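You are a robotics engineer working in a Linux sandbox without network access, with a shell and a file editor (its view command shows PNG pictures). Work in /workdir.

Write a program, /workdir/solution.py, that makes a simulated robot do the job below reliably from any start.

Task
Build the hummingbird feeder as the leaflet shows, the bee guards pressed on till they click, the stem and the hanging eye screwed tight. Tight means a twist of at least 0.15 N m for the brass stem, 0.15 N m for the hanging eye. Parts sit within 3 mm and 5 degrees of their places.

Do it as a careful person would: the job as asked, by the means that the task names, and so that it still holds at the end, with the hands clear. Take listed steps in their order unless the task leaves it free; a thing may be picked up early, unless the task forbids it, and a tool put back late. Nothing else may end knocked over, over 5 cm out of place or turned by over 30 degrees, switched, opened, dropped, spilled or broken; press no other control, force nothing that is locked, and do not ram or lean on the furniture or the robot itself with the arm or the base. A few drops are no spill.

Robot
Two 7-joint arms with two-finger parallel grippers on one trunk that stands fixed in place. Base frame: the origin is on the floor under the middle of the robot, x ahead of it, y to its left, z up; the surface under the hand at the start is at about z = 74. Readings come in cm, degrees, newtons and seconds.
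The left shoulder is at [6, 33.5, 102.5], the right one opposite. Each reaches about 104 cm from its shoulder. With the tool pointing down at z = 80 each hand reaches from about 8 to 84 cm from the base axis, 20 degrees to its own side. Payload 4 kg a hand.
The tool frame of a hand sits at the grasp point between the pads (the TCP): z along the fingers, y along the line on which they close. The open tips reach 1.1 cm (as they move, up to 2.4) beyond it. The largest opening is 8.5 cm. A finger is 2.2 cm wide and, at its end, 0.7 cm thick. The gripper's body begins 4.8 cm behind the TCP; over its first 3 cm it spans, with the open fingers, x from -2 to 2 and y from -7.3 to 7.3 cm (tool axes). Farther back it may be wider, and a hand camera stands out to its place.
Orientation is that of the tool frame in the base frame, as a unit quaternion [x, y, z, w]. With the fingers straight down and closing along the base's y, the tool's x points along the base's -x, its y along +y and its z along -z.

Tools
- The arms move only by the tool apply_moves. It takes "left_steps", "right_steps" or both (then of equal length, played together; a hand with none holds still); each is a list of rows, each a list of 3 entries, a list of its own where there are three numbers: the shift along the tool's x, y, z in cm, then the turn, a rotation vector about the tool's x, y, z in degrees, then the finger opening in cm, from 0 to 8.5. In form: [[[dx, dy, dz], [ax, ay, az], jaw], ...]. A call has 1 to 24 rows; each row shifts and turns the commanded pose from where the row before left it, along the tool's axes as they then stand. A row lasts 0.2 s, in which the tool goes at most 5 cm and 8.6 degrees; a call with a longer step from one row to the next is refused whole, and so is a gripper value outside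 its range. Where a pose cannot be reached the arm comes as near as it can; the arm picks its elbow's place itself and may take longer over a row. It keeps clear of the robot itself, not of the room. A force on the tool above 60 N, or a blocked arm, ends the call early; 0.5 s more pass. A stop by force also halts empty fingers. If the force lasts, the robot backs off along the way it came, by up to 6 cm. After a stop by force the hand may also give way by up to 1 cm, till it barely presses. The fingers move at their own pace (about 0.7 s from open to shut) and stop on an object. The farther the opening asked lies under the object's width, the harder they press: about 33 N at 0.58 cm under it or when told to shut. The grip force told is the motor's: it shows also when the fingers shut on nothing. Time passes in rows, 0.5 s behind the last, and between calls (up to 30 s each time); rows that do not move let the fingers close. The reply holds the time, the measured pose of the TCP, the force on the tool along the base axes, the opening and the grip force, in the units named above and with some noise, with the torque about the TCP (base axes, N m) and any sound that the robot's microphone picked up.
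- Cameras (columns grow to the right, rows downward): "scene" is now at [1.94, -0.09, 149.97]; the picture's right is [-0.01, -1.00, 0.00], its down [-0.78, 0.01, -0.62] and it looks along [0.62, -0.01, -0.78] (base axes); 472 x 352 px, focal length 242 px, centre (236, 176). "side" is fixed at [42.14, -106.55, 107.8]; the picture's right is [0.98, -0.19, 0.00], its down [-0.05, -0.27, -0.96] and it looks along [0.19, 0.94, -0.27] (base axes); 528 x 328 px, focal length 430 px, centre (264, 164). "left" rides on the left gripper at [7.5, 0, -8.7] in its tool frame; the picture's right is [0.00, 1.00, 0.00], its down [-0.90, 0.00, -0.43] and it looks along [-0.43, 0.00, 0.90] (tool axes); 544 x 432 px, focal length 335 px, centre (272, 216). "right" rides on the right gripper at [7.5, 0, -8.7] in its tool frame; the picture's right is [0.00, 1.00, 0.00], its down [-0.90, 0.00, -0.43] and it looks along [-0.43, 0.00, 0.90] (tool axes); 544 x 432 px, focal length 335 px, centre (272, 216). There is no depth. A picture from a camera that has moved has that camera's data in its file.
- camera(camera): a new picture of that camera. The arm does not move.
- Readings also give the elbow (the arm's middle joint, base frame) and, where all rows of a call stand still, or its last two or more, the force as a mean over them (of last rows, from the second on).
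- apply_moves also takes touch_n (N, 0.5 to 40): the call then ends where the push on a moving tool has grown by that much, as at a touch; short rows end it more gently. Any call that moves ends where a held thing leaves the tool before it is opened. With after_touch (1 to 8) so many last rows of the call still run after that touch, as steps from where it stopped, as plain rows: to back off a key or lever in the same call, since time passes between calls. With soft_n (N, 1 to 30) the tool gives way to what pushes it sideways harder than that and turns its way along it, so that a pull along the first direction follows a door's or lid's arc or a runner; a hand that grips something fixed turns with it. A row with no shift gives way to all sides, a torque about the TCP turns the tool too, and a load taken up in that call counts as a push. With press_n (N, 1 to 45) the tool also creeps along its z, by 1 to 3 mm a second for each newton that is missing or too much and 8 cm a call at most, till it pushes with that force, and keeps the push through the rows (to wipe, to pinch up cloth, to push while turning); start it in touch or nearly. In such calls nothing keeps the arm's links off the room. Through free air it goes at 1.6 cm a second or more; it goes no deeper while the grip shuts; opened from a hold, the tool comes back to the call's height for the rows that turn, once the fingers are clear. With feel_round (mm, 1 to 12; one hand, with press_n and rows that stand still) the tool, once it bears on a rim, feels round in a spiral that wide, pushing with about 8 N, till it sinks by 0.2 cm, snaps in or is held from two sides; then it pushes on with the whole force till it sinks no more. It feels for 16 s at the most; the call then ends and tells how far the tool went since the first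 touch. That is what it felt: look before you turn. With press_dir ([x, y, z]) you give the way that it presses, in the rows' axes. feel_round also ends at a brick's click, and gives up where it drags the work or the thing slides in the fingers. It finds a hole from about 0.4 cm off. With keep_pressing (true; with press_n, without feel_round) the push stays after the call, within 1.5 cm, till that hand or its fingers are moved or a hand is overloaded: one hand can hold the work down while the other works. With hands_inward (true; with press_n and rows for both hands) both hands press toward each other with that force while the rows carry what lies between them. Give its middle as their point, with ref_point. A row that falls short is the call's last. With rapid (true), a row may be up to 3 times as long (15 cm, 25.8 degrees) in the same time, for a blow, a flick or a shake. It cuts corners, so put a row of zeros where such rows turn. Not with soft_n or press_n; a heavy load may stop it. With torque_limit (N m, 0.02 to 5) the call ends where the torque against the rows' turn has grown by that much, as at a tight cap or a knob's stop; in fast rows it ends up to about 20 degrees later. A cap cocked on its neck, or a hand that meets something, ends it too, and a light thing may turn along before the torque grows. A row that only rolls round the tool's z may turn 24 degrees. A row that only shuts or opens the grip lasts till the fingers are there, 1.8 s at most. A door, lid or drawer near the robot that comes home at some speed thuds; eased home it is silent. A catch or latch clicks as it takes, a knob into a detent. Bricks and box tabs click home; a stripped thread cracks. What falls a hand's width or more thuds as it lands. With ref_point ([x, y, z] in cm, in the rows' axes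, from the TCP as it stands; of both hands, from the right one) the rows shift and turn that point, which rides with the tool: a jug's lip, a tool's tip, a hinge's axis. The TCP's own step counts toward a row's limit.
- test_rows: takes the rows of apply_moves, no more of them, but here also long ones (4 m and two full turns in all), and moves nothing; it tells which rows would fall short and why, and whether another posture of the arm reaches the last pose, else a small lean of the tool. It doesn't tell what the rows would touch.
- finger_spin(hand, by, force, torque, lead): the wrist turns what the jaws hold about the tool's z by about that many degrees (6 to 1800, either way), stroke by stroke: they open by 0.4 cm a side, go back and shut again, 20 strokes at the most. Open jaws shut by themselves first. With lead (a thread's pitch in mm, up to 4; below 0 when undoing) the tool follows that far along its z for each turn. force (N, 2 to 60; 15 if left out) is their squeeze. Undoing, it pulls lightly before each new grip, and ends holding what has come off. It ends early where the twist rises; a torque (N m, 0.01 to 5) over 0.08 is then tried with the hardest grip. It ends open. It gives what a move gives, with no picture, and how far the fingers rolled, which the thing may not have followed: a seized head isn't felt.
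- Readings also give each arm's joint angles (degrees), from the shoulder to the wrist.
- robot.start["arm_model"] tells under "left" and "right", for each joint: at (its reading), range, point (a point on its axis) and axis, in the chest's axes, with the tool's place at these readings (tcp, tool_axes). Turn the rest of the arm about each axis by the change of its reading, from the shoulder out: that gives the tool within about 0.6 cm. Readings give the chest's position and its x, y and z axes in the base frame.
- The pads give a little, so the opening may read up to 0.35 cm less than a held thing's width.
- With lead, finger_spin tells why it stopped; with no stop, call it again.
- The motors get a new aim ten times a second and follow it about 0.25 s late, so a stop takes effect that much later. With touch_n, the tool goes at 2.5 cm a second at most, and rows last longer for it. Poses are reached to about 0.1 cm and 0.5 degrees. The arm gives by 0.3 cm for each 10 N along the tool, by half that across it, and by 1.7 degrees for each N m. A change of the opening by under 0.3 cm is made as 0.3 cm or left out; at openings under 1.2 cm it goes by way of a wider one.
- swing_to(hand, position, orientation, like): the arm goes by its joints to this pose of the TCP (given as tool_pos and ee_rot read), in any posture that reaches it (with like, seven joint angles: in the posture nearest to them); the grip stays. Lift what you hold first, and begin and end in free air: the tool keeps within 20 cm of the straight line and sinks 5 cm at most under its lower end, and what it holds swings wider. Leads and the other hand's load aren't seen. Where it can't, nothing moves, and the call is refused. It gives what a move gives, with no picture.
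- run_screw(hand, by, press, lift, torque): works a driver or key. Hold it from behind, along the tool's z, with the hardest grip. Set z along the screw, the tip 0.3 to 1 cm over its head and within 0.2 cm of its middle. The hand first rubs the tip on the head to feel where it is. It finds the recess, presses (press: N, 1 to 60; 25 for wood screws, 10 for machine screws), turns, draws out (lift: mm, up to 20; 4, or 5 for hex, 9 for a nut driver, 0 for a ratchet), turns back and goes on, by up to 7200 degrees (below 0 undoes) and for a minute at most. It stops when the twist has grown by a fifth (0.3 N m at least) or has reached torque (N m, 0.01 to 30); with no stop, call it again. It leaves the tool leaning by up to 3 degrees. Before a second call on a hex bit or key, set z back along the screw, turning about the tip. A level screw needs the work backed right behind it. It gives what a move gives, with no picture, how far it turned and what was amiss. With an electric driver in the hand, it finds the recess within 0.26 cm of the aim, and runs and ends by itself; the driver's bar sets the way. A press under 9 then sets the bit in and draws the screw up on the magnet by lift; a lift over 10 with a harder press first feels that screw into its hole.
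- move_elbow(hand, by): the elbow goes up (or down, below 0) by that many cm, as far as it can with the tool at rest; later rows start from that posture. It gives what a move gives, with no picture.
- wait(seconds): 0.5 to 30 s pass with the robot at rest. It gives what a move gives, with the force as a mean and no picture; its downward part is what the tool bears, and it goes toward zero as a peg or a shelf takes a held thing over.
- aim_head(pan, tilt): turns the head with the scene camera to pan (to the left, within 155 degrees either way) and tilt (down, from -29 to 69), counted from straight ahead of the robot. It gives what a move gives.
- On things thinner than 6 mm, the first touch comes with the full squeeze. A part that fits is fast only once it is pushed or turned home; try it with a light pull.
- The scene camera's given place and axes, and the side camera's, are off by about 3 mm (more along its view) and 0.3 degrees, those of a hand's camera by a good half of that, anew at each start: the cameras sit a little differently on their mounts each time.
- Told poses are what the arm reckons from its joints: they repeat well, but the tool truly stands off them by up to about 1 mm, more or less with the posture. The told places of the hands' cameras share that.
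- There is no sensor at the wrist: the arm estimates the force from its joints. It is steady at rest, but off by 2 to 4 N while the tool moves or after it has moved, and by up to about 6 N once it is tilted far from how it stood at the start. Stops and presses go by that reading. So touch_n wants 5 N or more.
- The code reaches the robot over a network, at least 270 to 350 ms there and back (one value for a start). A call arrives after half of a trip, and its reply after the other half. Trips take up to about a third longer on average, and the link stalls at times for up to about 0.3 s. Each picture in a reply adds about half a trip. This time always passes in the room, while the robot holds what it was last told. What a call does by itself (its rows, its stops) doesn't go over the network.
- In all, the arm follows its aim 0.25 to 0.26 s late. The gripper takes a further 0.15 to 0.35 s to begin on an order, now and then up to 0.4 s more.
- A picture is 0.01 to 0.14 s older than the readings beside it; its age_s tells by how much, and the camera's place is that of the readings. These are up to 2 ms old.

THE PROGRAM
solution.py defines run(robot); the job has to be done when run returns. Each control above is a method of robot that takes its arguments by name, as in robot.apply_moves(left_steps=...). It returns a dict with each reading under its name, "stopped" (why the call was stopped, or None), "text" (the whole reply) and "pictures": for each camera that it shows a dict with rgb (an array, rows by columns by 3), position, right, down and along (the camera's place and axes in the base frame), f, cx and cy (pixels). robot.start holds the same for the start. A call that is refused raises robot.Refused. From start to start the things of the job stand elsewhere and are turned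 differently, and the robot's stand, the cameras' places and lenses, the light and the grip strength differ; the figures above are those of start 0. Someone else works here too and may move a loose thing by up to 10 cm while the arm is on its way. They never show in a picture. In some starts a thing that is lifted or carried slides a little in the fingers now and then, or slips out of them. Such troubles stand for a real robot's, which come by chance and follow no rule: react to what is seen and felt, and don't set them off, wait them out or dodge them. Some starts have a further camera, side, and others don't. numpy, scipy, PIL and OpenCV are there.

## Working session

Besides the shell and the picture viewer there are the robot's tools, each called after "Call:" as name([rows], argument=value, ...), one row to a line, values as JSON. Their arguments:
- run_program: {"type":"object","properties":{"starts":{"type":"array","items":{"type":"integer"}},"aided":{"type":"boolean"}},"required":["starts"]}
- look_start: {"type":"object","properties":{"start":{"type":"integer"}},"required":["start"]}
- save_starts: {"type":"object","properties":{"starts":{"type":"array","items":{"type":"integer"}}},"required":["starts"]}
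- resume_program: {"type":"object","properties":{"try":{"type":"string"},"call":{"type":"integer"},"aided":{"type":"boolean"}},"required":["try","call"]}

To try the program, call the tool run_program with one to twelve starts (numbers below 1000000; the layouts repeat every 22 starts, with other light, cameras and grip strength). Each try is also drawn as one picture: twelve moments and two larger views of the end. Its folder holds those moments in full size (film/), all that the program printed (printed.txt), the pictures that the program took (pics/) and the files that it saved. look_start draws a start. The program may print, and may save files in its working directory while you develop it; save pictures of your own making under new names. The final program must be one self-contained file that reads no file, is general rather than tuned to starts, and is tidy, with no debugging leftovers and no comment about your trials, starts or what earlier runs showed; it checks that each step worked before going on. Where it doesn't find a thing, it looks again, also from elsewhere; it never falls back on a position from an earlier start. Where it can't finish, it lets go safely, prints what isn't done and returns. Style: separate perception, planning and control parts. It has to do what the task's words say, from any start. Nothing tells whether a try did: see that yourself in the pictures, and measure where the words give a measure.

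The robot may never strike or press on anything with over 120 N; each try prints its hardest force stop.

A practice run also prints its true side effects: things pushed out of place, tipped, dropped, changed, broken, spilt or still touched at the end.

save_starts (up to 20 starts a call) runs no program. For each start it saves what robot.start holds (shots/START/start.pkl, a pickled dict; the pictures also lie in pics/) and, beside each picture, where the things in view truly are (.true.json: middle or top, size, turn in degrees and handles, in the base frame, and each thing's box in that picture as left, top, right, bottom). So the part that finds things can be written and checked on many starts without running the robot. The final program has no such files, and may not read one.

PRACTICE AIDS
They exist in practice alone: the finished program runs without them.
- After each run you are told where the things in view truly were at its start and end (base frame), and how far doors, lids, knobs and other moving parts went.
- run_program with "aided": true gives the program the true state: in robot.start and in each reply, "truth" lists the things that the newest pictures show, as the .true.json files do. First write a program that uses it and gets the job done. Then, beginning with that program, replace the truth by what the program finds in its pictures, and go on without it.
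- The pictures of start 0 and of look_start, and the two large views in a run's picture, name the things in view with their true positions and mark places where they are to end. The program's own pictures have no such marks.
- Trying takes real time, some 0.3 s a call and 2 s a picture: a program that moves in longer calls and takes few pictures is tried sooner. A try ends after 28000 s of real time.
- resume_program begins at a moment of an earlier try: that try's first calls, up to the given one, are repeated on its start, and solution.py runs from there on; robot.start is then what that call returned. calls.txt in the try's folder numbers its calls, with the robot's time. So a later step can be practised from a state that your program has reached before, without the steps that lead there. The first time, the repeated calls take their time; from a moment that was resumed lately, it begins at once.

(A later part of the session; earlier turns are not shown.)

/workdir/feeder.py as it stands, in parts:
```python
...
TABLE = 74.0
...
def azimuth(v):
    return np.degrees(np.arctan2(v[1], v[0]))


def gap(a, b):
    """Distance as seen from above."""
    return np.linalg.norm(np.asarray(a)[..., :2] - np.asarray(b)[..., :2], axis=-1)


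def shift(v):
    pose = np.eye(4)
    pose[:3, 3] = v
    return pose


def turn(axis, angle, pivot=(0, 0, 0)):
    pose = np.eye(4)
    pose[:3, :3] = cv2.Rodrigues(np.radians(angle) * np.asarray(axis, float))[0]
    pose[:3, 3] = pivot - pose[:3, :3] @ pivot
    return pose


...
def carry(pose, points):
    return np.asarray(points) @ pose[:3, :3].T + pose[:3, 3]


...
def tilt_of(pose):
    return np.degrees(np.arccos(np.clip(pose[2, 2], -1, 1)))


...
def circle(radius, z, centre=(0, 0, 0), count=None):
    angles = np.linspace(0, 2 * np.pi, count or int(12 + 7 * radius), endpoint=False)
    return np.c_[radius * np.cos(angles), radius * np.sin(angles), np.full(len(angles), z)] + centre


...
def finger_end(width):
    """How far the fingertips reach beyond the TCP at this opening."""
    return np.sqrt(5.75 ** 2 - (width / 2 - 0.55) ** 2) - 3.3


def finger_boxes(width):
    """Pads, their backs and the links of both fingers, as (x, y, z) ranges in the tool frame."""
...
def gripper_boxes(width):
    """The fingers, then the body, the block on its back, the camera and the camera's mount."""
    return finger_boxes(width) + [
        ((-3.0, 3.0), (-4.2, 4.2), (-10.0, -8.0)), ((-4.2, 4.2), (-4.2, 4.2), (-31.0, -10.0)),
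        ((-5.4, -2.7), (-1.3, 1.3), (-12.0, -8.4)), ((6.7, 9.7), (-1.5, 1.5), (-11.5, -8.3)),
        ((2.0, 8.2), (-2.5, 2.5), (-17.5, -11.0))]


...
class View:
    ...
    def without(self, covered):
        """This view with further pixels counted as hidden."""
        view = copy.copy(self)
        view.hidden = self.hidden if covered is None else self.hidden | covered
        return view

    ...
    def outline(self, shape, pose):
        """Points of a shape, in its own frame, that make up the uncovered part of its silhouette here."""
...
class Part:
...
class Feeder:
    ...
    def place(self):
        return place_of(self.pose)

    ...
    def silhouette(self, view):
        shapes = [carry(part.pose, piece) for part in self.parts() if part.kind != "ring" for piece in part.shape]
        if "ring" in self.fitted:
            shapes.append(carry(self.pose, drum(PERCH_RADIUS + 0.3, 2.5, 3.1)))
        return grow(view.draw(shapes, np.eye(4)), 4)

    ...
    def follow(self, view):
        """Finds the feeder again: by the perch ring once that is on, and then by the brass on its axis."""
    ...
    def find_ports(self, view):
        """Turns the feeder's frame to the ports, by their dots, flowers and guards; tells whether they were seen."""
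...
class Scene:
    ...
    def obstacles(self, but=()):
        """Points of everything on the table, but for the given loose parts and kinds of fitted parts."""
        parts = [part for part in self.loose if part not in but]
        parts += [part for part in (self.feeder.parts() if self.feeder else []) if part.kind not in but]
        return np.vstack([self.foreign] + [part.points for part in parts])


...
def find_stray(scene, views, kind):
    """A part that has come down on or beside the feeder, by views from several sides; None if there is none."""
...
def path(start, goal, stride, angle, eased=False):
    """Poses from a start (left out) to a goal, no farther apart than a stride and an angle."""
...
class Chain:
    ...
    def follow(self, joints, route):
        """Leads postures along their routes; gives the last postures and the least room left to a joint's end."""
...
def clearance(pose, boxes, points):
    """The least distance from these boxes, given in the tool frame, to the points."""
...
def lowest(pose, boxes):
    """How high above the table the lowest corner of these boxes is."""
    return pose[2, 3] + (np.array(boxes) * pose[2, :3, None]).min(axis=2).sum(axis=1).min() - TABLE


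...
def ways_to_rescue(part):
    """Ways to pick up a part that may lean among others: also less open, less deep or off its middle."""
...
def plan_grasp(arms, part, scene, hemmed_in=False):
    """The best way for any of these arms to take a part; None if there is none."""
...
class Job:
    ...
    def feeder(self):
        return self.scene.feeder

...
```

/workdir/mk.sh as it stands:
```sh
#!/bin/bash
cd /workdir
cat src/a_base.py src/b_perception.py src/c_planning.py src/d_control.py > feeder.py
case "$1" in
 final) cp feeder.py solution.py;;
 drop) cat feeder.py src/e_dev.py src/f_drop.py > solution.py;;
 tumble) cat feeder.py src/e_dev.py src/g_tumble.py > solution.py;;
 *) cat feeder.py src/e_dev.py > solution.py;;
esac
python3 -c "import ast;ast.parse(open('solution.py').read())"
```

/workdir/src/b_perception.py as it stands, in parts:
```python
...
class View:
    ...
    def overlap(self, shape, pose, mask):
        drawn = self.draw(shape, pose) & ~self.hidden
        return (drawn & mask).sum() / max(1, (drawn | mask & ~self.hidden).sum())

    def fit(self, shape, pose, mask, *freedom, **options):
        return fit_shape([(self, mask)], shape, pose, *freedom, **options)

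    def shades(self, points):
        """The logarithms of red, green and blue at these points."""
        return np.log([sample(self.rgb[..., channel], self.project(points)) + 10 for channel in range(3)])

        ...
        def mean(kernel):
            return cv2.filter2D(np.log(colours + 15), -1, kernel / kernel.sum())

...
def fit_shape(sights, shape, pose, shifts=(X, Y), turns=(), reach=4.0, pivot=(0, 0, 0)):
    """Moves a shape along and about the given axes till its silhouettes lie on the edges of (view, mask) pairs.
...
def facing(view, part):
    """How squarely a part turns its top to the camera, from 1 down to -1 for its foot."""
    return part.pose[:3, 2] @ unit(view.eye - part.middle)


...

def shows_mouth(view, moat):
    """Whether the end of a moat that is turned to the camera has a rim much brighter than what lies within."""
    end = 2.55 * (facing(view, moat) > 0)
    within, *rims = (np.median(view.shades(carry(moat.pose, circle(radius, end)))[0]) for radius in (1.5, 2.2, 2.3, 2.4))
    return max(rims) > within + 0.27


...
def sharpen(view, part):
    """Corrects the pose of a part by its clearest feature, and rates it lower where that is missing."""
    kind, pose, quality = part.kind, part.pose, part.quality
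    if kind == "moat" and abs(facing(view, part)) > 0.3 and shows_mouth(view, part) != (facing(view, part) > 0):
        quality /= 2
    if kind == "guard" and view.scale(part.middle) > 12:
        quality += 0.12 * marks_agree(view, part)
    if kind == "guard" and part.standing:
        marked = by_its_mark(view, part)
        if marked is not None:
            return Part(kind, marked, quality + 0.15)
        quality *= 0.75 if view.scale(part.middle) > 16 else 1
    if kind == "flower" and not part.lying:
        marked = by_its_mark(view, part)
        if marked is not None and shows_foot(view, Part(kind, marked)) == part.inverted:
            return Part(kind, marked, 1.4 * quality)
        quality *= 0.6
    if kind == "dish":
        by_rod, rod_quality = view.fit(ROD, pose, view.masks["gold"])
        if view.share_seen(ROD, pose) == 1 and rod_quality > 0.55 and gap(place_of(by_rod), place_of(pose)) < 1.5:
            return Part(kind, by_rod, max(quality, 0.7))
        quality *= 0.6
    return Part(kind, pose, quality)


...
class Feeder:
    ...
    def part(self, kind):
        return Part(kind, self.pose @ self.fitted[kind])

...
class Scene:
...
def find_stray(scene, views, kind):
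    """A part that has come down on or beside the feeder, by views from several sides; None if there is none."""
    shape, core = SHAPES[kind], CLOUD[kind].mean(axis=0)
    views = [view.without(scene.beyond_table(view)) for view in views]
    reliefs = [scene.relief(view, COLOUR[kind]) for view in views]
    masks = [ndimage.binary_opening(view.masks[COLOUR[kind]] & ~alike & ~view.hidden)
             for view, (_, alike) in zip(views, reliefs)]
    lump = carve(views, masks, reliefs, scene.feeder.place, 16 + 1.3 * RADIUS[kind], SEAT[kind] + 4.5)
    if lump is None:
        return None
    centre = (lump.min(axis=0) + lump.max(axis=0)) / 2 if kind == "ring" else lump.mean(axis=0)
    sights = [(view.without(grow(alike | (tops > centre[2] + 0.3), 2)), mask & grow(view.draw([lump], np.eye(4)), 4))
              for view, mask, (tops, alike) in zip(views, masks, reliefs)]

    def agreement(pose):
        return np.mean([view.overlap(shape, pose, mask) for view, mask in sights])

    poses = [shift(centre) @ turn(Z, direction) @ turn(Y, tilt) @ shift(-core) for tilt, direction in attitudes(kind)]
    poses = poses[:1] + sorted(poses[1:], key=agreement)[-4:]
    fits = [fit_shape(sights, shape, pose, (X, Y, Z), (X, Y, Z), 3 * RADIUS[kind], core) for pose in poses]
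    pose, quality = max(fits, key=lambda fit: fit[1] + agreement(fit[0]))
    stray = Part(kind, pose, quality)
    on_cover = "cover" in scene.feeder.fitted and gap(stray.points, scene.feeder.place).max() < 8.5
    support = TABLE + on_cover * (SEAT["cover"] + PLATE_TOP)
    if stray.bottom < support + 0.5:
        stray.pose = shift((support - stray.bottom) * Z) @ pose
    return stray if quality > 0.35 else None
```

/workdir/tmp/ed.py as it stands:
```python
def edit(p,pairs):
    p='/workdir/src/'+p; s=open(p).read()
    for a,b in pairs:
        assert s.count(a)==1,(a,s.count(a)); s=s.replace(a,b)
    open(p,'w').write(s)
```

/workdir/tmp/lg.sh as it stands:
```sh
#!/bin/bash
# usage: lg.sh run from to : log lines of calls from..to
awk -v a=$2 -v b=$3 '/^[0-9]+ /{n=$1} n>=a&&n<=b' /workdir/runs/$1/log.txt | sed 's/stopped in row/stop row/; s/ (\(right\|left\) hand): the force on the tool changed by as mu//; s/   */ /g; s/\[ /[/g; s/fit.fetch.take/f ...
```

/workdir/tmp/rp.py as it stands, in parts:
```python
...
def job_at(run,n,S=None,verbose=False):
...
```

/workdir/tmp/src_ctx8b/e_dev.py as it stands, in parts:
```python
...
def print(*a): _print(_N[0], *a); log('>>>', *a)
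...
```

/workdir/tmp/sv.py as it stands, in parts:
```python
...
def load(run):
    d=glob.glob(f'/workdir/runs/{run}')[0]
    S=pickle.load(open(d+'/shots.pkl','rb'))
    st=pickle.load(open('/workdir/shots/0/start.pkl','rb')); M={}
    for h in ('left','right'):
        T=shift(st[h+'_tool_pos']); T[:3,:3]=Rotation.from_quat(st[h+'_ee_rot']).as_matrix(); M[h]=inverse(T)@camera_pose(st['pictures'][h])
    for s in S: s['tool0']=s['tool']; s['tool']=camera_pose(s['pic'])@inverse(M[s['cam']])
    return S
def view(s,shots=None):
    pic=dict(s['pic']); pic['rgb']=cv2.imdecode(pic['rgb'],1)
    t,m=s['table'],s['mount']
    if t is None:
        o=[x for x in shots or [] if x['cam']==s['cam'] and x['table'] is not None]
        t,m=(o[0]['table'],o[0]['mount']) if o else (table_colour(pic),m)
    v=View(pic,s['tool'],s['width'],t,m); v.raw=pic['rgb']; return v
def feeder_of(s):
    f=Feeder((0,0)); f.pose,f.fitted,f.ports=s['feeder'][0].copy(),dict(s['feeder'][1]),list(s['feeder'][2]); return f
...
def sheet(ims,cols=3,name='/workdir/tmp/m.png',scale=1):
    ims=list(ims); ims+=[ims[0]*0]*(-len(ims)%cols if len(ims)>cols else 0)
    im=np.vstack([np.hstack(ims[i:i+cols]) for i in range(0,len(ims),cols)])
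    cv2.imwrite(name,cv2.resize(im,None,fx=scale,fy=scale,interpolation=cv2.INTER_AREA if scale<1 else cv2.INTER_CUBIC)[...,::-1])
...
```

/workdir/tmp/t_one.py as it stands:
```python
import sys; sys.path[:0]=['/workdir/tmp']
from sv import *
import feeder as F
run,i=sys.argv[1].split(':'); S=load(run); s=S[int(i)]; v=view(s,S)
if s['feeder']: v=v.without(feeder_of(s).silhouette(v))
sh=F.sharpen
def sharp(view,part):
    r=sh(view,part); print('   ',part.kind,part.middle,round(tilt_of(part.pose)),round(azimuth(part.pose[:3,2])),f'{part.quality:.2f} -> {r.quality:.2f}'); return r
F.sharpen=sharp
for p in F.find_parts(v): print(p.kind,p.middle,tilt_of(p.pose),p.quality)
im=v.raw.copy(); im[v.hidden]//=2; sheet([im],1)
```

Call:
resume_program(try="029_start49", call=393, aided=true)

```text
start 49: the program ran to its end; ended at 1836 s after 307 calls; force stops 0; side effects: none; picture: runs/032_start49/film.png
truly, at the start (base frame, cm): nectar dish middle [65.9, 19.1, 77.2], turned -89.0 degrees; perch ring middle [54.1, 44.9, 74.8], turned -91.0 degrees; feeder cover middle [69.5, -0.9, 75.4], turned -73.0 degrees; flower middle [55.9, -9.4, 74.6], turned 149.0 degrees; flower middle [52.2, 25.4, 74.6], turned 176.0 degrees; flower middle [43.3, 1.8, 74.6], turned -1.0 degrees; flower middle [48.3, 8.3, 74.6], turned -67.0 degrees; flower middle [60.0, -14.9, 74.6], turned -11.0 degrees; ant moat middle [73.5, 46.9, 75.4], turned 178.0 degrees; bee guard middle [44.1, -15.3, 74.8], turned 14.0 degrees; bee guard middle [56.6, -31.4, 74.8], turned 146.0 degrees; bee guard middle [65.7, -25.7, 74.8], turned 120.0 degrees; bee guard middle [84.1, -12.7, 74.8], turned 153.0 degrees; bee guard middle [38.6, -2.8, 74.8], turned 155.0 degrees; brass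 stem middle [64.0, 61.9, 75.0], turned 140.0 degrees; hanging eye middle [70.1, 33.9, 74.8], turned -10.0 degrees
truly, at the end (base frame, cm): nectar dish middle [52.6, -0.5, 77.2], turned 102.0 degrees; perch ring middle [52.9, -0.5, 76.3], turned 169.0 degrees; feeder cover middle [52.7, -0.4, 78.3], turned 130.0 degrees; flower middle [57.0, -3.1, 78.4], turned -165.0 degrees; flower middle [56.5, 2.8, 78.4], turned 129.0 degrees; flower middle [47.6, -0.8, 78.4], turned -70.0 degrees; flower middle [50.7, 4.2, 78.4], turned -14.0 degrees; flower middle [51.5, -5.4, 78.4], turned 96.0 degrees; ant moat middle [55.4, -0.1, 80.8], turned 93.0 degrees; bee guard middle [57.0, -3.1, 79.8], turned 14.0 degrees; bee guard middle [47.6, -0.8, 79.8], turned -140.0 degrees; bee guard middle [56.6, 2.8, 79.8], turned -175.0 degrees; bee guard middle [50.8, 4.3, 79.8], turned 121.0 degrees; bee guard middle [51.5, -5.4, 79.8], turned 180.0 degrees; brass stem middle [52.6, -0.5, 84.1], turned 44.0 degrees; hanging eye middle [70.1, 33.9, 74.8], turned -10.0 degrees
24 Trouble: the ant moat can't be got at.
54 Trouble: the ant moat can't be got at.
86 Trouble: the ant moat can't be got at.
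116 Trouble: the ant moat can't be got at.
149 Trouble: the ant moat can't be got at.
179 Trouble: the ant moat can't be got at.
209 Trouble: the ant moat can't be got at.
240 Trouble: the ant moat can't be got at.
270 Trouble: the ant moat can't be got at.
303 Trouble: the ant moat can't be got at.
303 not done
307 calls, 1836 s robot, 939 s real
```

```bash
cd /workdir; grep "find_stray\|plan_grasp\|>>>" runs/032_start49/log.txt | head -12 | cut -c1-170;  grep "find_stray\|plan_grasp\|>>>\|pinch.grip" runs/031_start42/log.txt | head -12 | cut -c1-170; grep -n "shot" runs/032_start49/log.txt | head -12 | cut -c1-90
```

```text
      find_stray (0.6) None
      find_stray (1.4) moat [50.8   2.75 81.27] t154 q0.85 true [51.9, 3.4, 80.8] yaw 84.0 tilt 74 err [-1.1  -0.65] bottom 79.16
      plan_grasp (3.6) moat None
>>> Trouble: the ant moat can't be got at.
      find_stray (0.6) None
      find_stray (1.5) moat [50.71 -0.54 80.42] t109 q0.91 true [50.9, -0.3, 80.8] yaw 85.0 tilt 73 err [-0.19 -0.24] bottom 77.75
      plan_grasp (14.6) moat None
>>> Trouble: the ant moat can't be got at.
      find_stray (0.6) None
      find_stray (1.7) moat [53.11 -0.   81.31] t153 q0.91 true [54.3, -0.5, 80.8] yaw 86.0 tilt 73 err [-1.19  0.5 ] bottom 79.17
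      plan_grasp (4.1) moat None
>>> Trouble: the ant moat can't be got at.
      find_stray (1.5) eye [46.89 -7.27 89.36] t63 q0.87 true [47.0, -7.3, 89.4] yaw -171.0 tilt 63 err [-0.11  0.03] bottom 87.19
      plan_grasp (0.3) eye right rescue 10.2 [44.88 -4.53 90.33] y-74 l8
22 _build.install.retrieve.rescue.pinch.grip 1064s r 2 [44.81 -4.54 90.37] y-75 l7.8 w 0.0 F [-1  1 -2] M 0.04 q [  7  34 -44  99  31  50  43] 
23 _build.install.retrieve.rescue.pinch.grip 1065s r 2 [44.81 -4.54 90.37] y-75 l7.8 w 3.66 F [-1  1 -2] M 0.05 q [  7  34 -44  99  31  50  43] 
>>> Trouble: the fingers missed the hanging eye.
      find_stray (1.5) eye [47.49 -6.95 89.06] t81 q0.83 true [47.5, -6.9, 89.0] yaw -132.0 tilt 80 err [-0.01 -0.05] bottom 87.38
      plan_grasp (0.6) eye right rescue 5.8 [44.72 -6.67 90.24] y-6 l7
41 _build.install.retrieve.rescue.pinch.grip 1111s r 2 [44.66 -6.62 90.23] y-6 l7.0 w 2.11 F [-1  0 -1] M 0.32 q [  0  41 -60  99  48  63  97] 
      plan_grasp (0.1) eye right raise 3.1 [ 54.35 -27.51  77.08] y115 l45
      plan_grasp (0.1) eye right raise 0.6 [ 53.71 -28.97  76.69] y104 l45
52 _build.install.put_on.fetch.take.pinch.grip 1138s r 2 [ 53.64 -28.88  76.66] y104 l45.0 w 2.18 F [-2 -1  0] M 0.03 q [-25  61 -12  82 -30  66 -40] 
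      plan_grasp (0.0) eye right fit 1.8 [ 54.89 -28.91  78.91] y10 l0
4:4 _build.recover.look_over.look shot 0
6:6 _build.recover.find_feeder.look_over.look shot 1
9:8 _build.install.retrieve.look_round.look_over.look shot 2
12:10 _build.install.retrieve.look_round.look_over.look shot 3
15:12 _build.install.retrieve.look_round.look_over.look shot 4
19:15 _build.install.retrieve.look_round.look_over.look shot 5
31:17 _build.install.retrieve.look_round.look_over.look shot 6
36:20 _build.install.retrieve.look_round.look_over.look shot 7
40:22 _build.install.retrieve.look_round.look_over.look shot 8
44:24 _build.install.retrieve.look_round.look_over.look shot 9
53:28 _build.recover.look_over.look shot 10
55:30 _build.recover.find_feeder.look_over.look shot 11
```

```bash
cd /workdir; cat > tmp/t_x.py <<'E'
import sys; sys.path[:0]=['/workdir/tmp']
from rp import *
import time
S0=load('029_start49'); job=job_at('029_start49',408,S0); sc=job.scene; sc.loose=[p for p in sc.loose if p.kind=='eye']
S=load('032_start49'); sc.feeder=feeder_of(S[9])
t=[t for t in S[6]['truth'] if t['name']=='ant moat'][0]; print(t,sc.feeder.place)
c=np.array(t['centre']); d=azimuth(c-sc.feeder.place)
st=Part('moat',shift(c)@turn(Z,d)@turn(Y,t['tilt'])@shift(-1.4*Z))
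t0=time.time(); W=ways_to_rescue(st); print(len(W)); g=plan_grasp(job.arms.values(),st,sc,True); print(g,time.time()-t0)
obs=sc.obstacles(); obs=obs[obs[:,2]>st.bottom+0.1]
R=[]
for pose,h,_,cc in W:
    b=gripper_boxes(h.opening); end=finger_end(h.width); own=clearance(pose,b[8:],st.points)
    r1=clearance(pose,b,obs); r2=clearance(pose,[((-1.1, 1.1), (-h.opening / 2, h.opening / 2), (end - 3.75, end))],obs)
    R.append((min(r1,r2,own),r1,r2,own,cc,lowest(pose,finger_boxes(h.width)[:2])+TABLE,pose[2,2]))
print(np.array(sorted(R)[-8:]))
ims=[]
for i in range(6,10):
    v=view(S[i],S); im=v.raw.copy(); outline(im,v,st,(0,255,255)); ims.append(im)
sheet(ims,2)
E
python3 tmp/t_x.py
```

```text
{'name': 'ant moat', 'centre': [51.9, 3.4, 80.8], 'size': [4.9, 4.9, 2.8], 'yaw': 84.0, 'tilt': 74, 'foot_top_z': [77.6, 84.1]} [49.05  3.07 74.  ]
3128
Grasp(hand='left', pose=array([[-0.93, -0.36,  0.05, 51.88],
       [-0.36,  0.9 , -0.26,  3.66],
       [ 0.05, -0.26, -0.96, 82.47],
       [ 0.  ,  0.  ,  0.  ,  1.  ]]), handle=Handle(along=1.4, opening=6.4, width=4.8, floor=0.2), purpose='rescue', cost=np.float64(13.762454751692005)) 11.294025659561157
[[ 0.35  0.59  0.35  3.   17.1  80.15 -0.94]
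 [ 0.35  0.59  0.35  3.   17.1  80.15 -0.94]
 [ 0.35  0.66  0.35  3.   14.7  80.15 -0.94]
 [ 0.35  0.66  0.35  3.   14.7  80.15 -0.94]
 [ 0.39  0.48  0.39  3.   20.8  80.11 -0.87]
 [ 0.39  0.48  0.39  3.   18.4  80.11 -0.87]
 [ 0.39  0.48  0.39  3.   20.8  80.11 -0.87]
 [ 0.39  0.48  0.39  3.   18.4  80.11 -0.87]]
```

View /workdir/tmp/m.png

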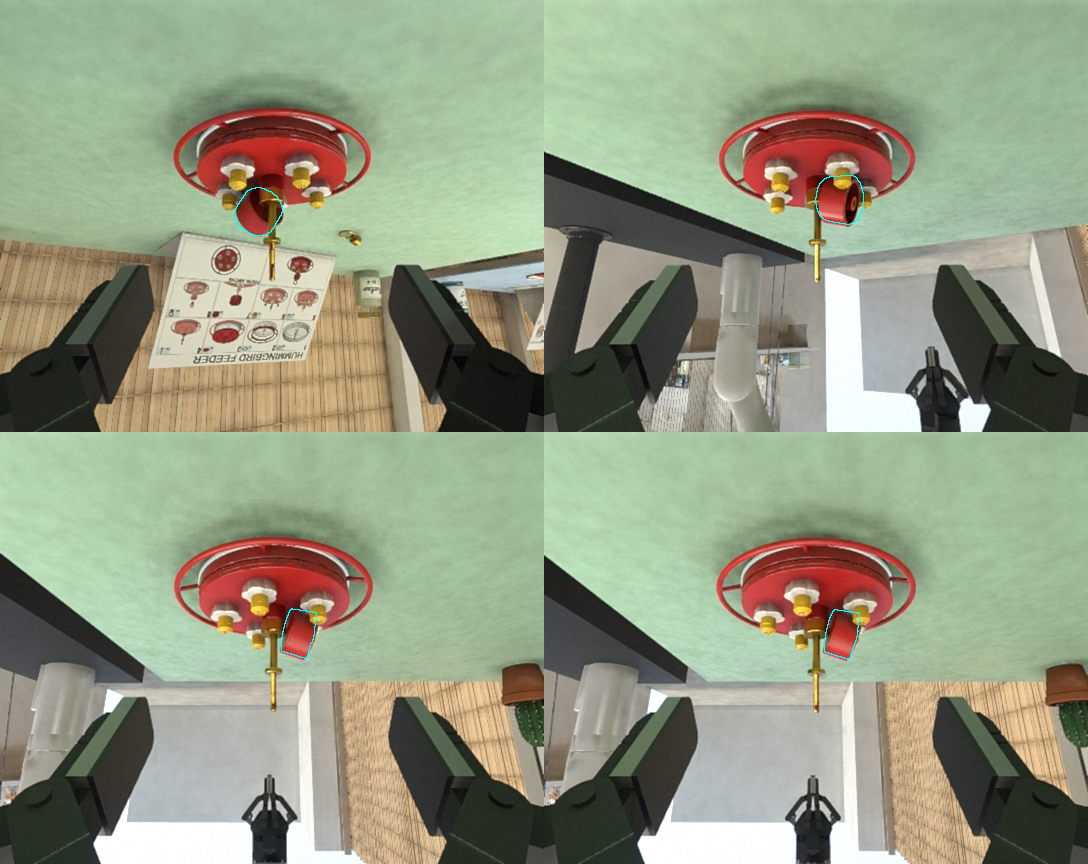

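```bash
cd /workdir; cat > tmp/t_m49.py <<'E'
import sys; sys.path[:0]=['/workdir/tmp']
from rp import *
import feeder as F, time
S0=load('029_start49'); job=job_at('029_start49',408,S0); sc=job.scene; sc.loose=[p for p in sc.loose if p.kind=='eye']
S=load('032_start49'); idx=[i for i,s in enumerate(S) if 'look_round' in s['tag']]
for k in range(0,len(idx),8):
    I=idx[k:k+8]; views=[]
    for half in (I[:4],I[4:]):
        f=feeder_of(S[half[0]]); vs=[view(S[i],S) for i in half]; places=[]
        for v in vs: f.follow(v); places.append(f.place.copy())
        m=np.median(places,axis=0); f.pose=shift(m-f.place)@f.pose
        for v,p in zip(vs,places): v.eye+=(m-p)*(gap(m,p)<0.6)
        if half is I[:4] or not views:
            for v in vs: f.find_ports(v)
        views+=vs
    sc.feeder=f
    t=[t for i in I for t in S[i]['truth'] if t['name']=='ant moat'][0]; c=np.array(t['centre'])
    t0=time.time(); st=F.find_stray(sc,views,'moat'); t1=time.time()
    g=len(sys.argv)>1 and plan_grasp(job.arms.values(),st,sc,True)
    print(st.middle-c,round(tilt_of(st.pose)),round(azimuth(st.pose[:3,2])),'true',t['tilt'],round(azimuth(c-f.place)),f'q{st.quality:.2f} {t1-t0:.1f}s',g and round(g.cost,1),f'{time.time()-t1:.1f}')
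E
python3 tmp/t_m49.py; cat tmp/t_stray.py
```

```text
[-1.13 -0.7   0.49] 154 34 true 74 6 q0.85 1.8s False 0.0
[-0.21 -0.28 -0.38] 108 168 true 73 8 q0.92 1.9s False 0.0
[-1.27  0.57  0.58] 156 -48 true 73 3 q0.88 1.9s False 0.0
[-0.17  0.05 -0.38] 109 -178 true 73 6 q0.91 1.9s False 0.0
[-0.08 -0.07 -0.36] 112 173 true 72 10 q0.84 1.9s False 0.0
[-0.22 -0.09 -0.37] 109 -179 true 72 12 q0.87 1.8s False 0.0
[-0.13 -0.29  0.06] 75 -3 true 71 13 q0.92 1.9s False 0.0
[-0.12 -0.09 -0.37] 110 175 true 71 10 q0.92 1.9s False 0.0
[-0.13 -0.22 -0.36] 112 176 true 71 14 q0.92 1.9s False 0.0
[-1.45  0.45  0.54] 155 -44 true 70 9 q0.92 1.9s False 0.0
import sys,time; sys.path[:0]=['/workdir/tmp']
from rp import *
KIND={'nectar dish':'dish','perch ring':'ring','feeder cover':'cover','flower':'flower','bee guard':'guard','ant moat':'moat','brass stem':'stem','hanging eye':'eye'}
def episodes(run,S):
    L=open(f'/workdir/runs/{run}/log.txt').read().split('\n')
    idx=[i for i,s in enumerate(S) if 'look_round' in s['tag']]
    for k in range(0,len(idx)-3,4):
        four=idx[k:k+4]; f=feeder_of(S[four[0]])
        kind=next(k for k in('ring','cover','stem','flower','guard','moat','eye') if f.count(k)<COUNT[k])
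        yield four,kind
def setup(run,S,four):
    job=job_at(run,S[four[0]]['n']-1,S); views=[view(S[i],S) for i in four]; places=[]
    job.scene.feeder=feeder_of(S[four[0]])
    for v in views: job.feeder.follow(v); places.append(job.feeder.place.copy())
    m=np.median(places,axis=0); job.feeder.pose=shift(m-job.feeder.place)@job.feeder.pose
    for v,p in zip(views,places): v.eye+=(m-p)*(gap(m,p)<0.6)
    job.scene.loose=[p for p in job.scene.loose if job.feeder.room_to(p)>0]
    return job,views
if __name__=='__main__':
  for run in sys.argv[1:]:
    S=load(run); last=None
    for four,kind in episodes(run,S):
        f=feeder_of(S[four[0]])
        T={tuple(t['centre']):t for i in four for t in S[i]['truth'] if KIND.get(t['name'])==kind}
        T=[t for t in T.values() if gap(t['centre'],f.place)<19 and not(t['tilt']%180<3 and abs(gap(t['centre'],f.place)-5.1)<0.4 and kind in ON_PORT and t['centre'][2]>78)]
        key=(kind,[np.round(t['centre']).tolist() for t in T[:1]])
        if key==last: continue
        last=key
        job,views=setup(run,S,four); t0=time.time(); p=find_stray(job.scene,views,kind); t1=time.time()
        tr=[(t['centre'],t['tilt'],round(gap(t['centre'],f.place),1)) for t in T[:2]]
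        if p is None: print(run[4:],four[0],kind,'None',tr); continue
        g=plan_grasp(job.arms.values(),p,job.scene,hemmed_in=True)
        print(run[4:],four[0],kind,p.middle,f't{tilt_of(p.pose):.0f} q{p.quality:.2f} b{p.bottom-74:.1f}',str(tr).replace('np.float64',''),g and f'cost {g.cost:.1f} w{g.handle.width} l{tilt_of(g.pose@turn(X,180)):.0f}',f'{t1-t0:.0f}s {time.time()-t1:.0f}s',flush=True)
```

```bash
cd /workdir; cat > tmp/e5.py <<'E'
import sys; sys.path[:0]=['/workdir/tmp']
from ed import edit
edit('b_perception.py',[
('''def shows_mouth(view, moat):
    """Whether the end of a moat that is turned to the camera has a rim much brighter than what lies within."""
    end = 2.55 * (facing(view, moat) > 0)
    within, *rims = (np.median(view.shades(carry(moat.pose, circle(radius, end)))[0]) for radius in (1.5, 2.2, 2.3, 2.4))
    return max(rims) > within + 0.27
''','''def wrong_end(view, part):
    """Whether a moat belies its pose: its mouth has a rim much brighter than what lies within, its foot has none."""
    if part.kind != "moat" or abs(facing(view, part)) < 0.3:
        return False
    mouth = facing(view, part) > 0
    circles = (carry(part.pose, circle(radius, 2.55 * mouth)) for radius in (1.5, 2.2, 2.3, 2.4))
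    within, *rims = (np.median(view.shades(points)[0]) for points in circles)
    return (max(rims) > within + 0.27) != mouth
'''),
('''    if kind == "moat" and abs(facing(view, part)) > 0.3 and shows_mouth(view, part) != (facing(view, part) > 0):
''','''    if wrong_end(view, part):
'''),
('''        return np.mean([view.overlap(shape, pose, mask) for view, mask in sights])
''','''        return np.mean([view.overlap(shape, pose, mask) - wrong_end(view, Part(kind, pose)) / 2 for view, mask in sights])
'''),
('''    pose, quality = max(fits, key=lambda fit: fit[1] + agreement(fit[0]))
''','''    fits += [fit_shape(sights, shape, pose @ turn(X, 180, core), (X, Y, Z), (X, Y, Z), 2, core)
             for pose, _ in fits if kind == "moat"]
    pose, quality = max(fits, key=lambda fit: fit[1] + agreement(fit[0]))
'''),
('if stray.bottom < support + 0.5:','if stray.bottom < support + (0.2 if kind == "moat" else 0.5):'),
])
E
python3 tmp/e5.py; ./mk.sh; python3 tmp/t_m49.py g
```

```text
[-0.93 -0.5   0.34] 143 53 true 74 6 q0.88 2.4s None 4.4
[-0.16 -0.28  0.11] 77 -9 true 73 8 q0.93 2.5s 12.3 7.1
[-1.21  0.51  0.53] 153 -50 true 73 3 q0.90 2.6s None 5.0
[-1.31  0.52  0.49] 154 -49 true 73 6 q0.91 2.6s None 5.2
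[-0.11 -0.05  0.08] 76 -6 true 72 10 q0.85 2.3s 12.7 7.3
[-0.16 -0.07  0.09] 77 -2 true 72 12 q0.86 2.5s 14.3 9.7
[-0.13 -0.29  0.06] 75 -3 true 71 13 q0.92 2.4s 14.6 10.3
[-0.48 -0.14  0.3 ] 159 -20 true 71 10 q0.84 2.4s None 6.1
[-0.12 -0.2   0.1 ] 75 -3 true 71 14 q0.89 2.5s 14.4 9.5
[-1.44  0.42  0.53] 154 -44 true 70 9 q0.92 2.4s None 5.0
```

```bash
cd /workdir; python3 tmp/mkresume.py 029_start49 393; grep -n "DROPPED cover" -A75 runs/029_start47/log.txt | grep "shot\|find_stray\|plan_\|>>>\|DROPP" | grep -v "search.look" | head -24 | cut -c1-170
```

```text
029_start49 393 [('eye', array([70.03, 33.9 , 74.78]))] ['dish', 'ring', 'cover', 'stem'] [2, 2, 2, 2, 2]
126:      DROPPED cover from [56.68 -8.7  83.85] feeder [45.09 -2.83 74.  ]
127->>> Trouble: TEST drop of the cover.
131-83 recover.look_over.look shot 25
133-85 recover.find_feeder.look_over.look shot 26
137-88 install.retrieve.look_round.look_over.look shot 27
140-90 install.retrieve.look_round.look_over.look shot 28
143-92 install.retrieve.look_round.look_over.look shot 29
146-94 install.retrieve.look_round.look_over.look shot 30
160-      find_stray (0.7) cover [57.83 -9.3  77.12] t13 q0.84 true [57.8, -9.4, 77.2] yaw -100.0 tilt 13 err [0.03 0.1 ] bottom 74.00
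161-      plan_grasp (1.1) cover right rescue 1.9 [58.23 -9.5  79.12] y-45 l13
162-      plan_push (0.3) right [52.96  6.09 77.2 ] y-132 l0 [-4.01 -4.46  0.  ]
168-100 install.retrieve.rescue.push_feeder.find_feeder.look_over.look shot 31
171-102 install.retrieve.rescue.look_over.look shot 32
```

Call:
resume_program(try="029_start49", call=393, aided=true)

```text
start 49: the program ran to its end; ended at 1339 s after 155 calls; force stops 0; side effects: none; picture: runs/033_start49/film.png
truly, at the start (base frame, cm): nectar dish middle [65.9, 19.1, 77.2], turned -89.0 degrees; perch ring middle [54.1, 44.9, 74.8], turned -91.0 degrees; feeder cover middle [69.5, -0.9, 75.4], turned -73.0 degrees; flower middle [55.9, -9.4, 74.6], turned 149.0 degrees; flower middle [52.2, 25.4, 74.6], turned 176.0 degrees; flower middle [43.3, 1.8, 74.6], turned -1.0 degrees; flower middle [48.3, 8.3, 74.6], turned -67.0 degrees; flower middle [60.0, -14.9, 74.6], turned -11.0 degrees; ant moat middle [73.5, 46.9, 75.4], turned 178.0 degrees; bee guard middle [44.1, -15.3, 74.8], turned 14.0 degrees; bee guard middle [56.6, -31.4, 74.8], turned 146.0 degrees; bee guard middle [65.7, -25.7, 74.8], turned 120.0 degrees; bee guard middle [84.1, -12.7, 74.8], turned 153.0 degrees; bee guard middle [38.6, -2.8, 74.8], turned 155.0 degrees; brass stem middle [64.0, 61.9, 75.0], turned 140.0 degrees; hanging eye middle [70.1, 33.9, 74.8], turned -10.0 degrees
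truly, at the end (base frame, cm): nectar dish middle [46.2, 4.5, 77.2], turned -61.0 degrees; perch ring middle [46.2, 4.5, 76.3], turned 22.0 degrees; feeder cover middle [46.1, 4.4, 78.3], turned -32.0 degrees; flower middle [41.2, 5.6, 78.4], turned 33.0 degrees; flower middle [43.5, 0.1, 78.4], turned -33.0 degrees; flower middle [50.8, 6.3, 78.4], turned 129.0 degrees; flower middle [49.4, 0.5, 78.4], turned -177.0 degrees; flower middle [45.7, 9.5, 78.4], turned -66.0 degrees; ant moat middle [46.1, 4.5, 86.4], turned -117.0 degrees; bee guard middle [41.2, 5.7, 79.8], turned -148.0 degrees; bee guard middle [50.8, 6.3, 79.8], turned 57.0 degrees; bee guard middle [43.4, 0.1, 79.8], turned 22.0 degrees; bee guard middle [49.4, 0.5, 79.8], turned -41.0 degrees; bee guard middle [45.8, 9.5, 79.8], turned 17.0 degrees; brass stem middle [46.2, 4.5, 84.1], turned -121.0 degrees; hanging eye middle [46.2, 4.5, 90.4], turned -57.0 degrees
74 Trouble: the hanging eye isn't where it was.
147 The hanging eye took a twist of 0.44 N m.
150 built
155 calls, 1339 s robot, 650 s real
```

```bash
cd /workdir; bash tmp/lg.sh 033_start49 66 88 150 | sed 's/_build.install.//' | cut -c1-150
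```

```text
66 put_on.fetch.take.use.park.travel.move 1072s r 24 [48.14 -34.64 97.15] y-131 l0.3 w 6.45 F [0 0 1] M 0.07 q [-6 20 -5 97 2 64 49] 
67 put_on.fetch.take.use.park.travel.move 1075s r 8 [47.97 -45.92 97.94] y-90 l0.3 w 6.45 F [0 0 0] M 0.04 q [-25 22 -11 93 4 66 104] 
68 put_on.fetch.take.use.park.unwind 1077s r 0 [48.03 -46.01 98.04] y-90 l0.2 w 6.45 F [0 0 -1] M 0.05 q [-47 28 -44 92 20 69 89] 
69 put_on.fetch.take.travel.move 1080s l 12 [69.44 30.47 82.41] y80 l45.0 w 3.76 F [-1 -1 2] M -0.03 q [16 65 -15 58 58 81 54] 
70 put_on.fetch.take.sight.look shot 18
71 put_on.fetch.take.sight.rise.move 1083s l 5 [69.56 30.51 89.48] y80 l44.8 w 8.51 F [0 -1 -1] M -0.07 q [15 60 -17 56 58 86 59] 
72 put_on.fetch.take.sight.look shot 19
73 put_on.fetch.take.sight.rise.move 1086s l 5 [69.5 30.46 98.47] y80 l44.9 w 8.51 F [0 -1 -1] M -0.02 q [16 55 -17 49 56 94 68] 
74 put_on.fetch.take.sight.look shot 20
>>> Trouble: the hanging eye isn't where it was.
75 _build.recover.look_over.travel.move 1089s l 11 [69.58 29.94 96.03] y90 l0.3 w 8.51 F [0 -1 1] M 0.07 q [-9 54 -36 44 28 88 75] 
76 _build.recover.look_over.look shot 21
77 _build.recover.find_feeder.look_over.travel.move 1094s l 13 [47.88 1.64 100.09] y60 l0.3 w 8.51 F [1 -1 -1] M 0.09 q [13 39 -46 71 27 81 63] 
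78 _build.recover.find_feeder.look_over.look shot 22
 follow (0.0) True [48.63 2.97] spin -112.5 true [48.7, 3.1, 77.2] yaw 93.0 err [-0.07 -0.13]
 plan_grasp (0.1) eye left raise 6.4 [70.16 34.57 76.69] y80 l45
79 put_on.fetch.take.travel.move 1098s l 14 [69.51 30.33 82.43] y80 l44.7 w 3.76 F [-2 -2 2] M -0.14 q [16 65 -16 58 58 82 54] 
80 put_on.fetch.take.sight.look shot 23
81 put_on.fetch.take.sight.rise.move 1101s l 5 [69.45 30.27 89.43] y80 l45.0 w 8.51 F [0 -1 0] M -0.05 q [16 60 -16 56 56 86 60] 
82 put_on.fetch.take.sight.look shot 24
 sight (0.3) eye [70.1 33.99 74.78] t103 q0.80 true [70.1, 33.9, 74.8] yaw -10.0 tilt 103 err [0. 0.09]
 plan_grasp (0.1) eye left raise 5.4 [70.22 34.65 76.69] y80 l45
83 put_on.fetch.take.pinch.travel.move 1105s l 8 [70.25 34.68 79.82] y80 l45.1 w 3.72 F [0 -2 2] M 0.16 q [12 66 -14 60 60 77 54] 
84 put_on.fetch.take.pinch.feel 1108s l 7 [70.23 34.63 76.62] y80 l45.1 w 3.72 F [0 -2 3] M 0.11 q [12 69 -13 60 60 75 52] 
85 put_on.fetch.take.pinch.grip 1109s l 2 [70.23 34.63 76.63] y80 l45.1 w 2.2 F [0 -2 4] M 0.08 q [12 69 -14 60 60 75 52] 
86 put_on.fetch.take.pinch.look shot 25
 measure_held (0.0) shift [-0.02 0.13 0. ] eye [70.1 34.12 74.78] t103 q1.00 true [70.1, 33.9, 74.8] yaw -10.0 tilt 103 err [-0. 0.22]
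 plan_put_down (0.1) [61.31 26.68 76.33] y80 l58
87 put_on.fetch.put_down.travel.move 1115s l 22 [61.33 26.68 77.81] y80 l57.9 w 2.2 F [0 -1 -1] M -0.01 q [-40 86 -62 60 10 73 107] 
88 put_on.fetch.put_down.feel 1118s l 12 [61.31 26.68 76.25] y80 l57.9 w 2.2 F [0 -1 2] M 0.02 q [-40 88 -62 60 12 73 107] 
```

```bash
cd /workdir; for i in 18 19 20 23; do python3 tmp/t_one.py 033_start49:$i | tail -7; echo; done; python3 tmp/sv.py 033_start49 18 19 20 24
```

```text
    stem [70.97 31.36 75.  ] 95 -81 0.23 -> 0.23
    stem [70.95 31.39 75.  ] 95 -81 0.22 -> 0.22
    eye [69.73 32.9  76.6 ] 0 0 0.18 -> 0.18
    eye [70.11 34.   74.78] 103 -100 0.82 -> 0.82
    eye [70.11 34.   74.78] 103 -100 0.83 -> 0.83
    eye [70.1  33.9  74.78] 103 83 0.15 -> 0.15
    eye [70.06 33.93 74.78] 103 76 0.14 -> 0.14
```

View /workdir/tmp/m.png

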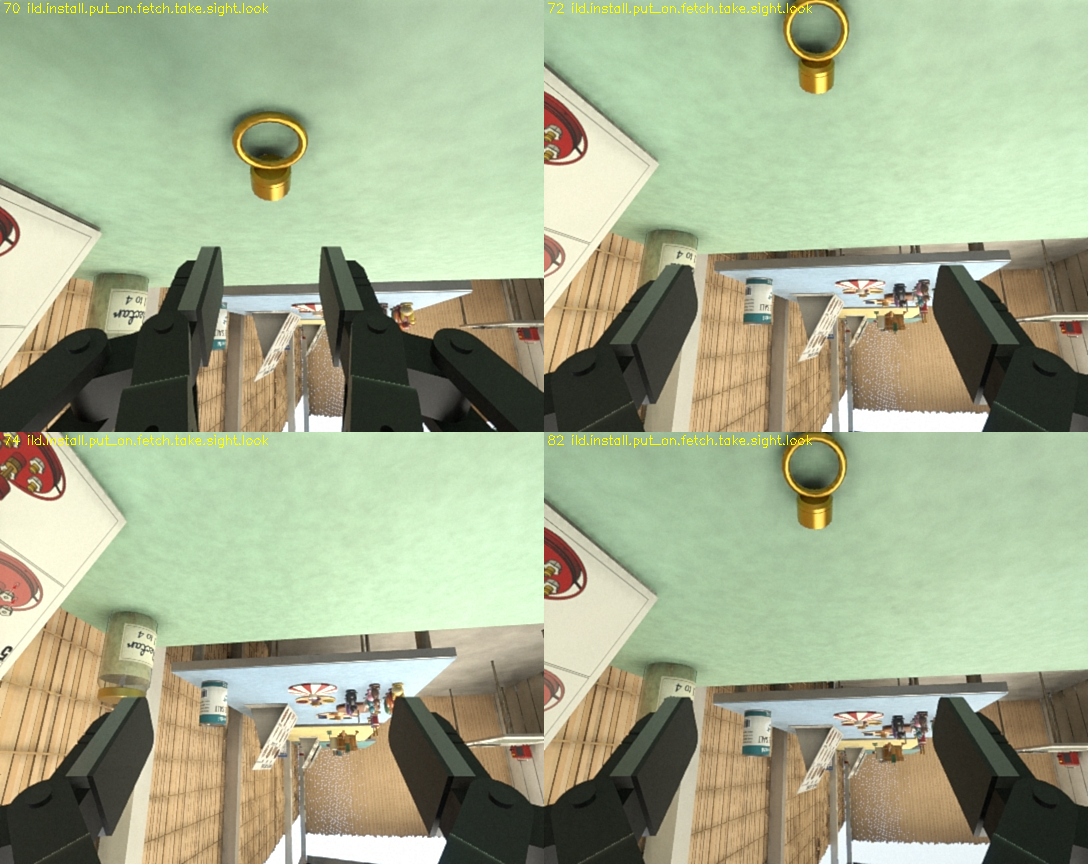

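```bash
cd /workdir; cat > tmp/t_x.py <<'E'
import sys; sys.path[:0]=['/workdir/tmp']
from sv import *
S=load('033_start49'); s=S[18]; v=view(s,S); sil=feeder_of(s).silhouette(v); print(sil.mean(),v.eye,s['table']); v=v.without(sil)
m=v.raw.copy(); m[:]=0; m[v.masks['table']]=(0,90,0); m[v.masks['white']]=255; m[v.masks['red']]=(200,0,0); m[v.masks['gold']]=(220,180,0); m[v.hidden]//=2
sheet([m],1)
E
python3 tmp/t_x.py
```

```text
0.0 [67.4  19.54 83.33] [164.  192.  157.5]
```

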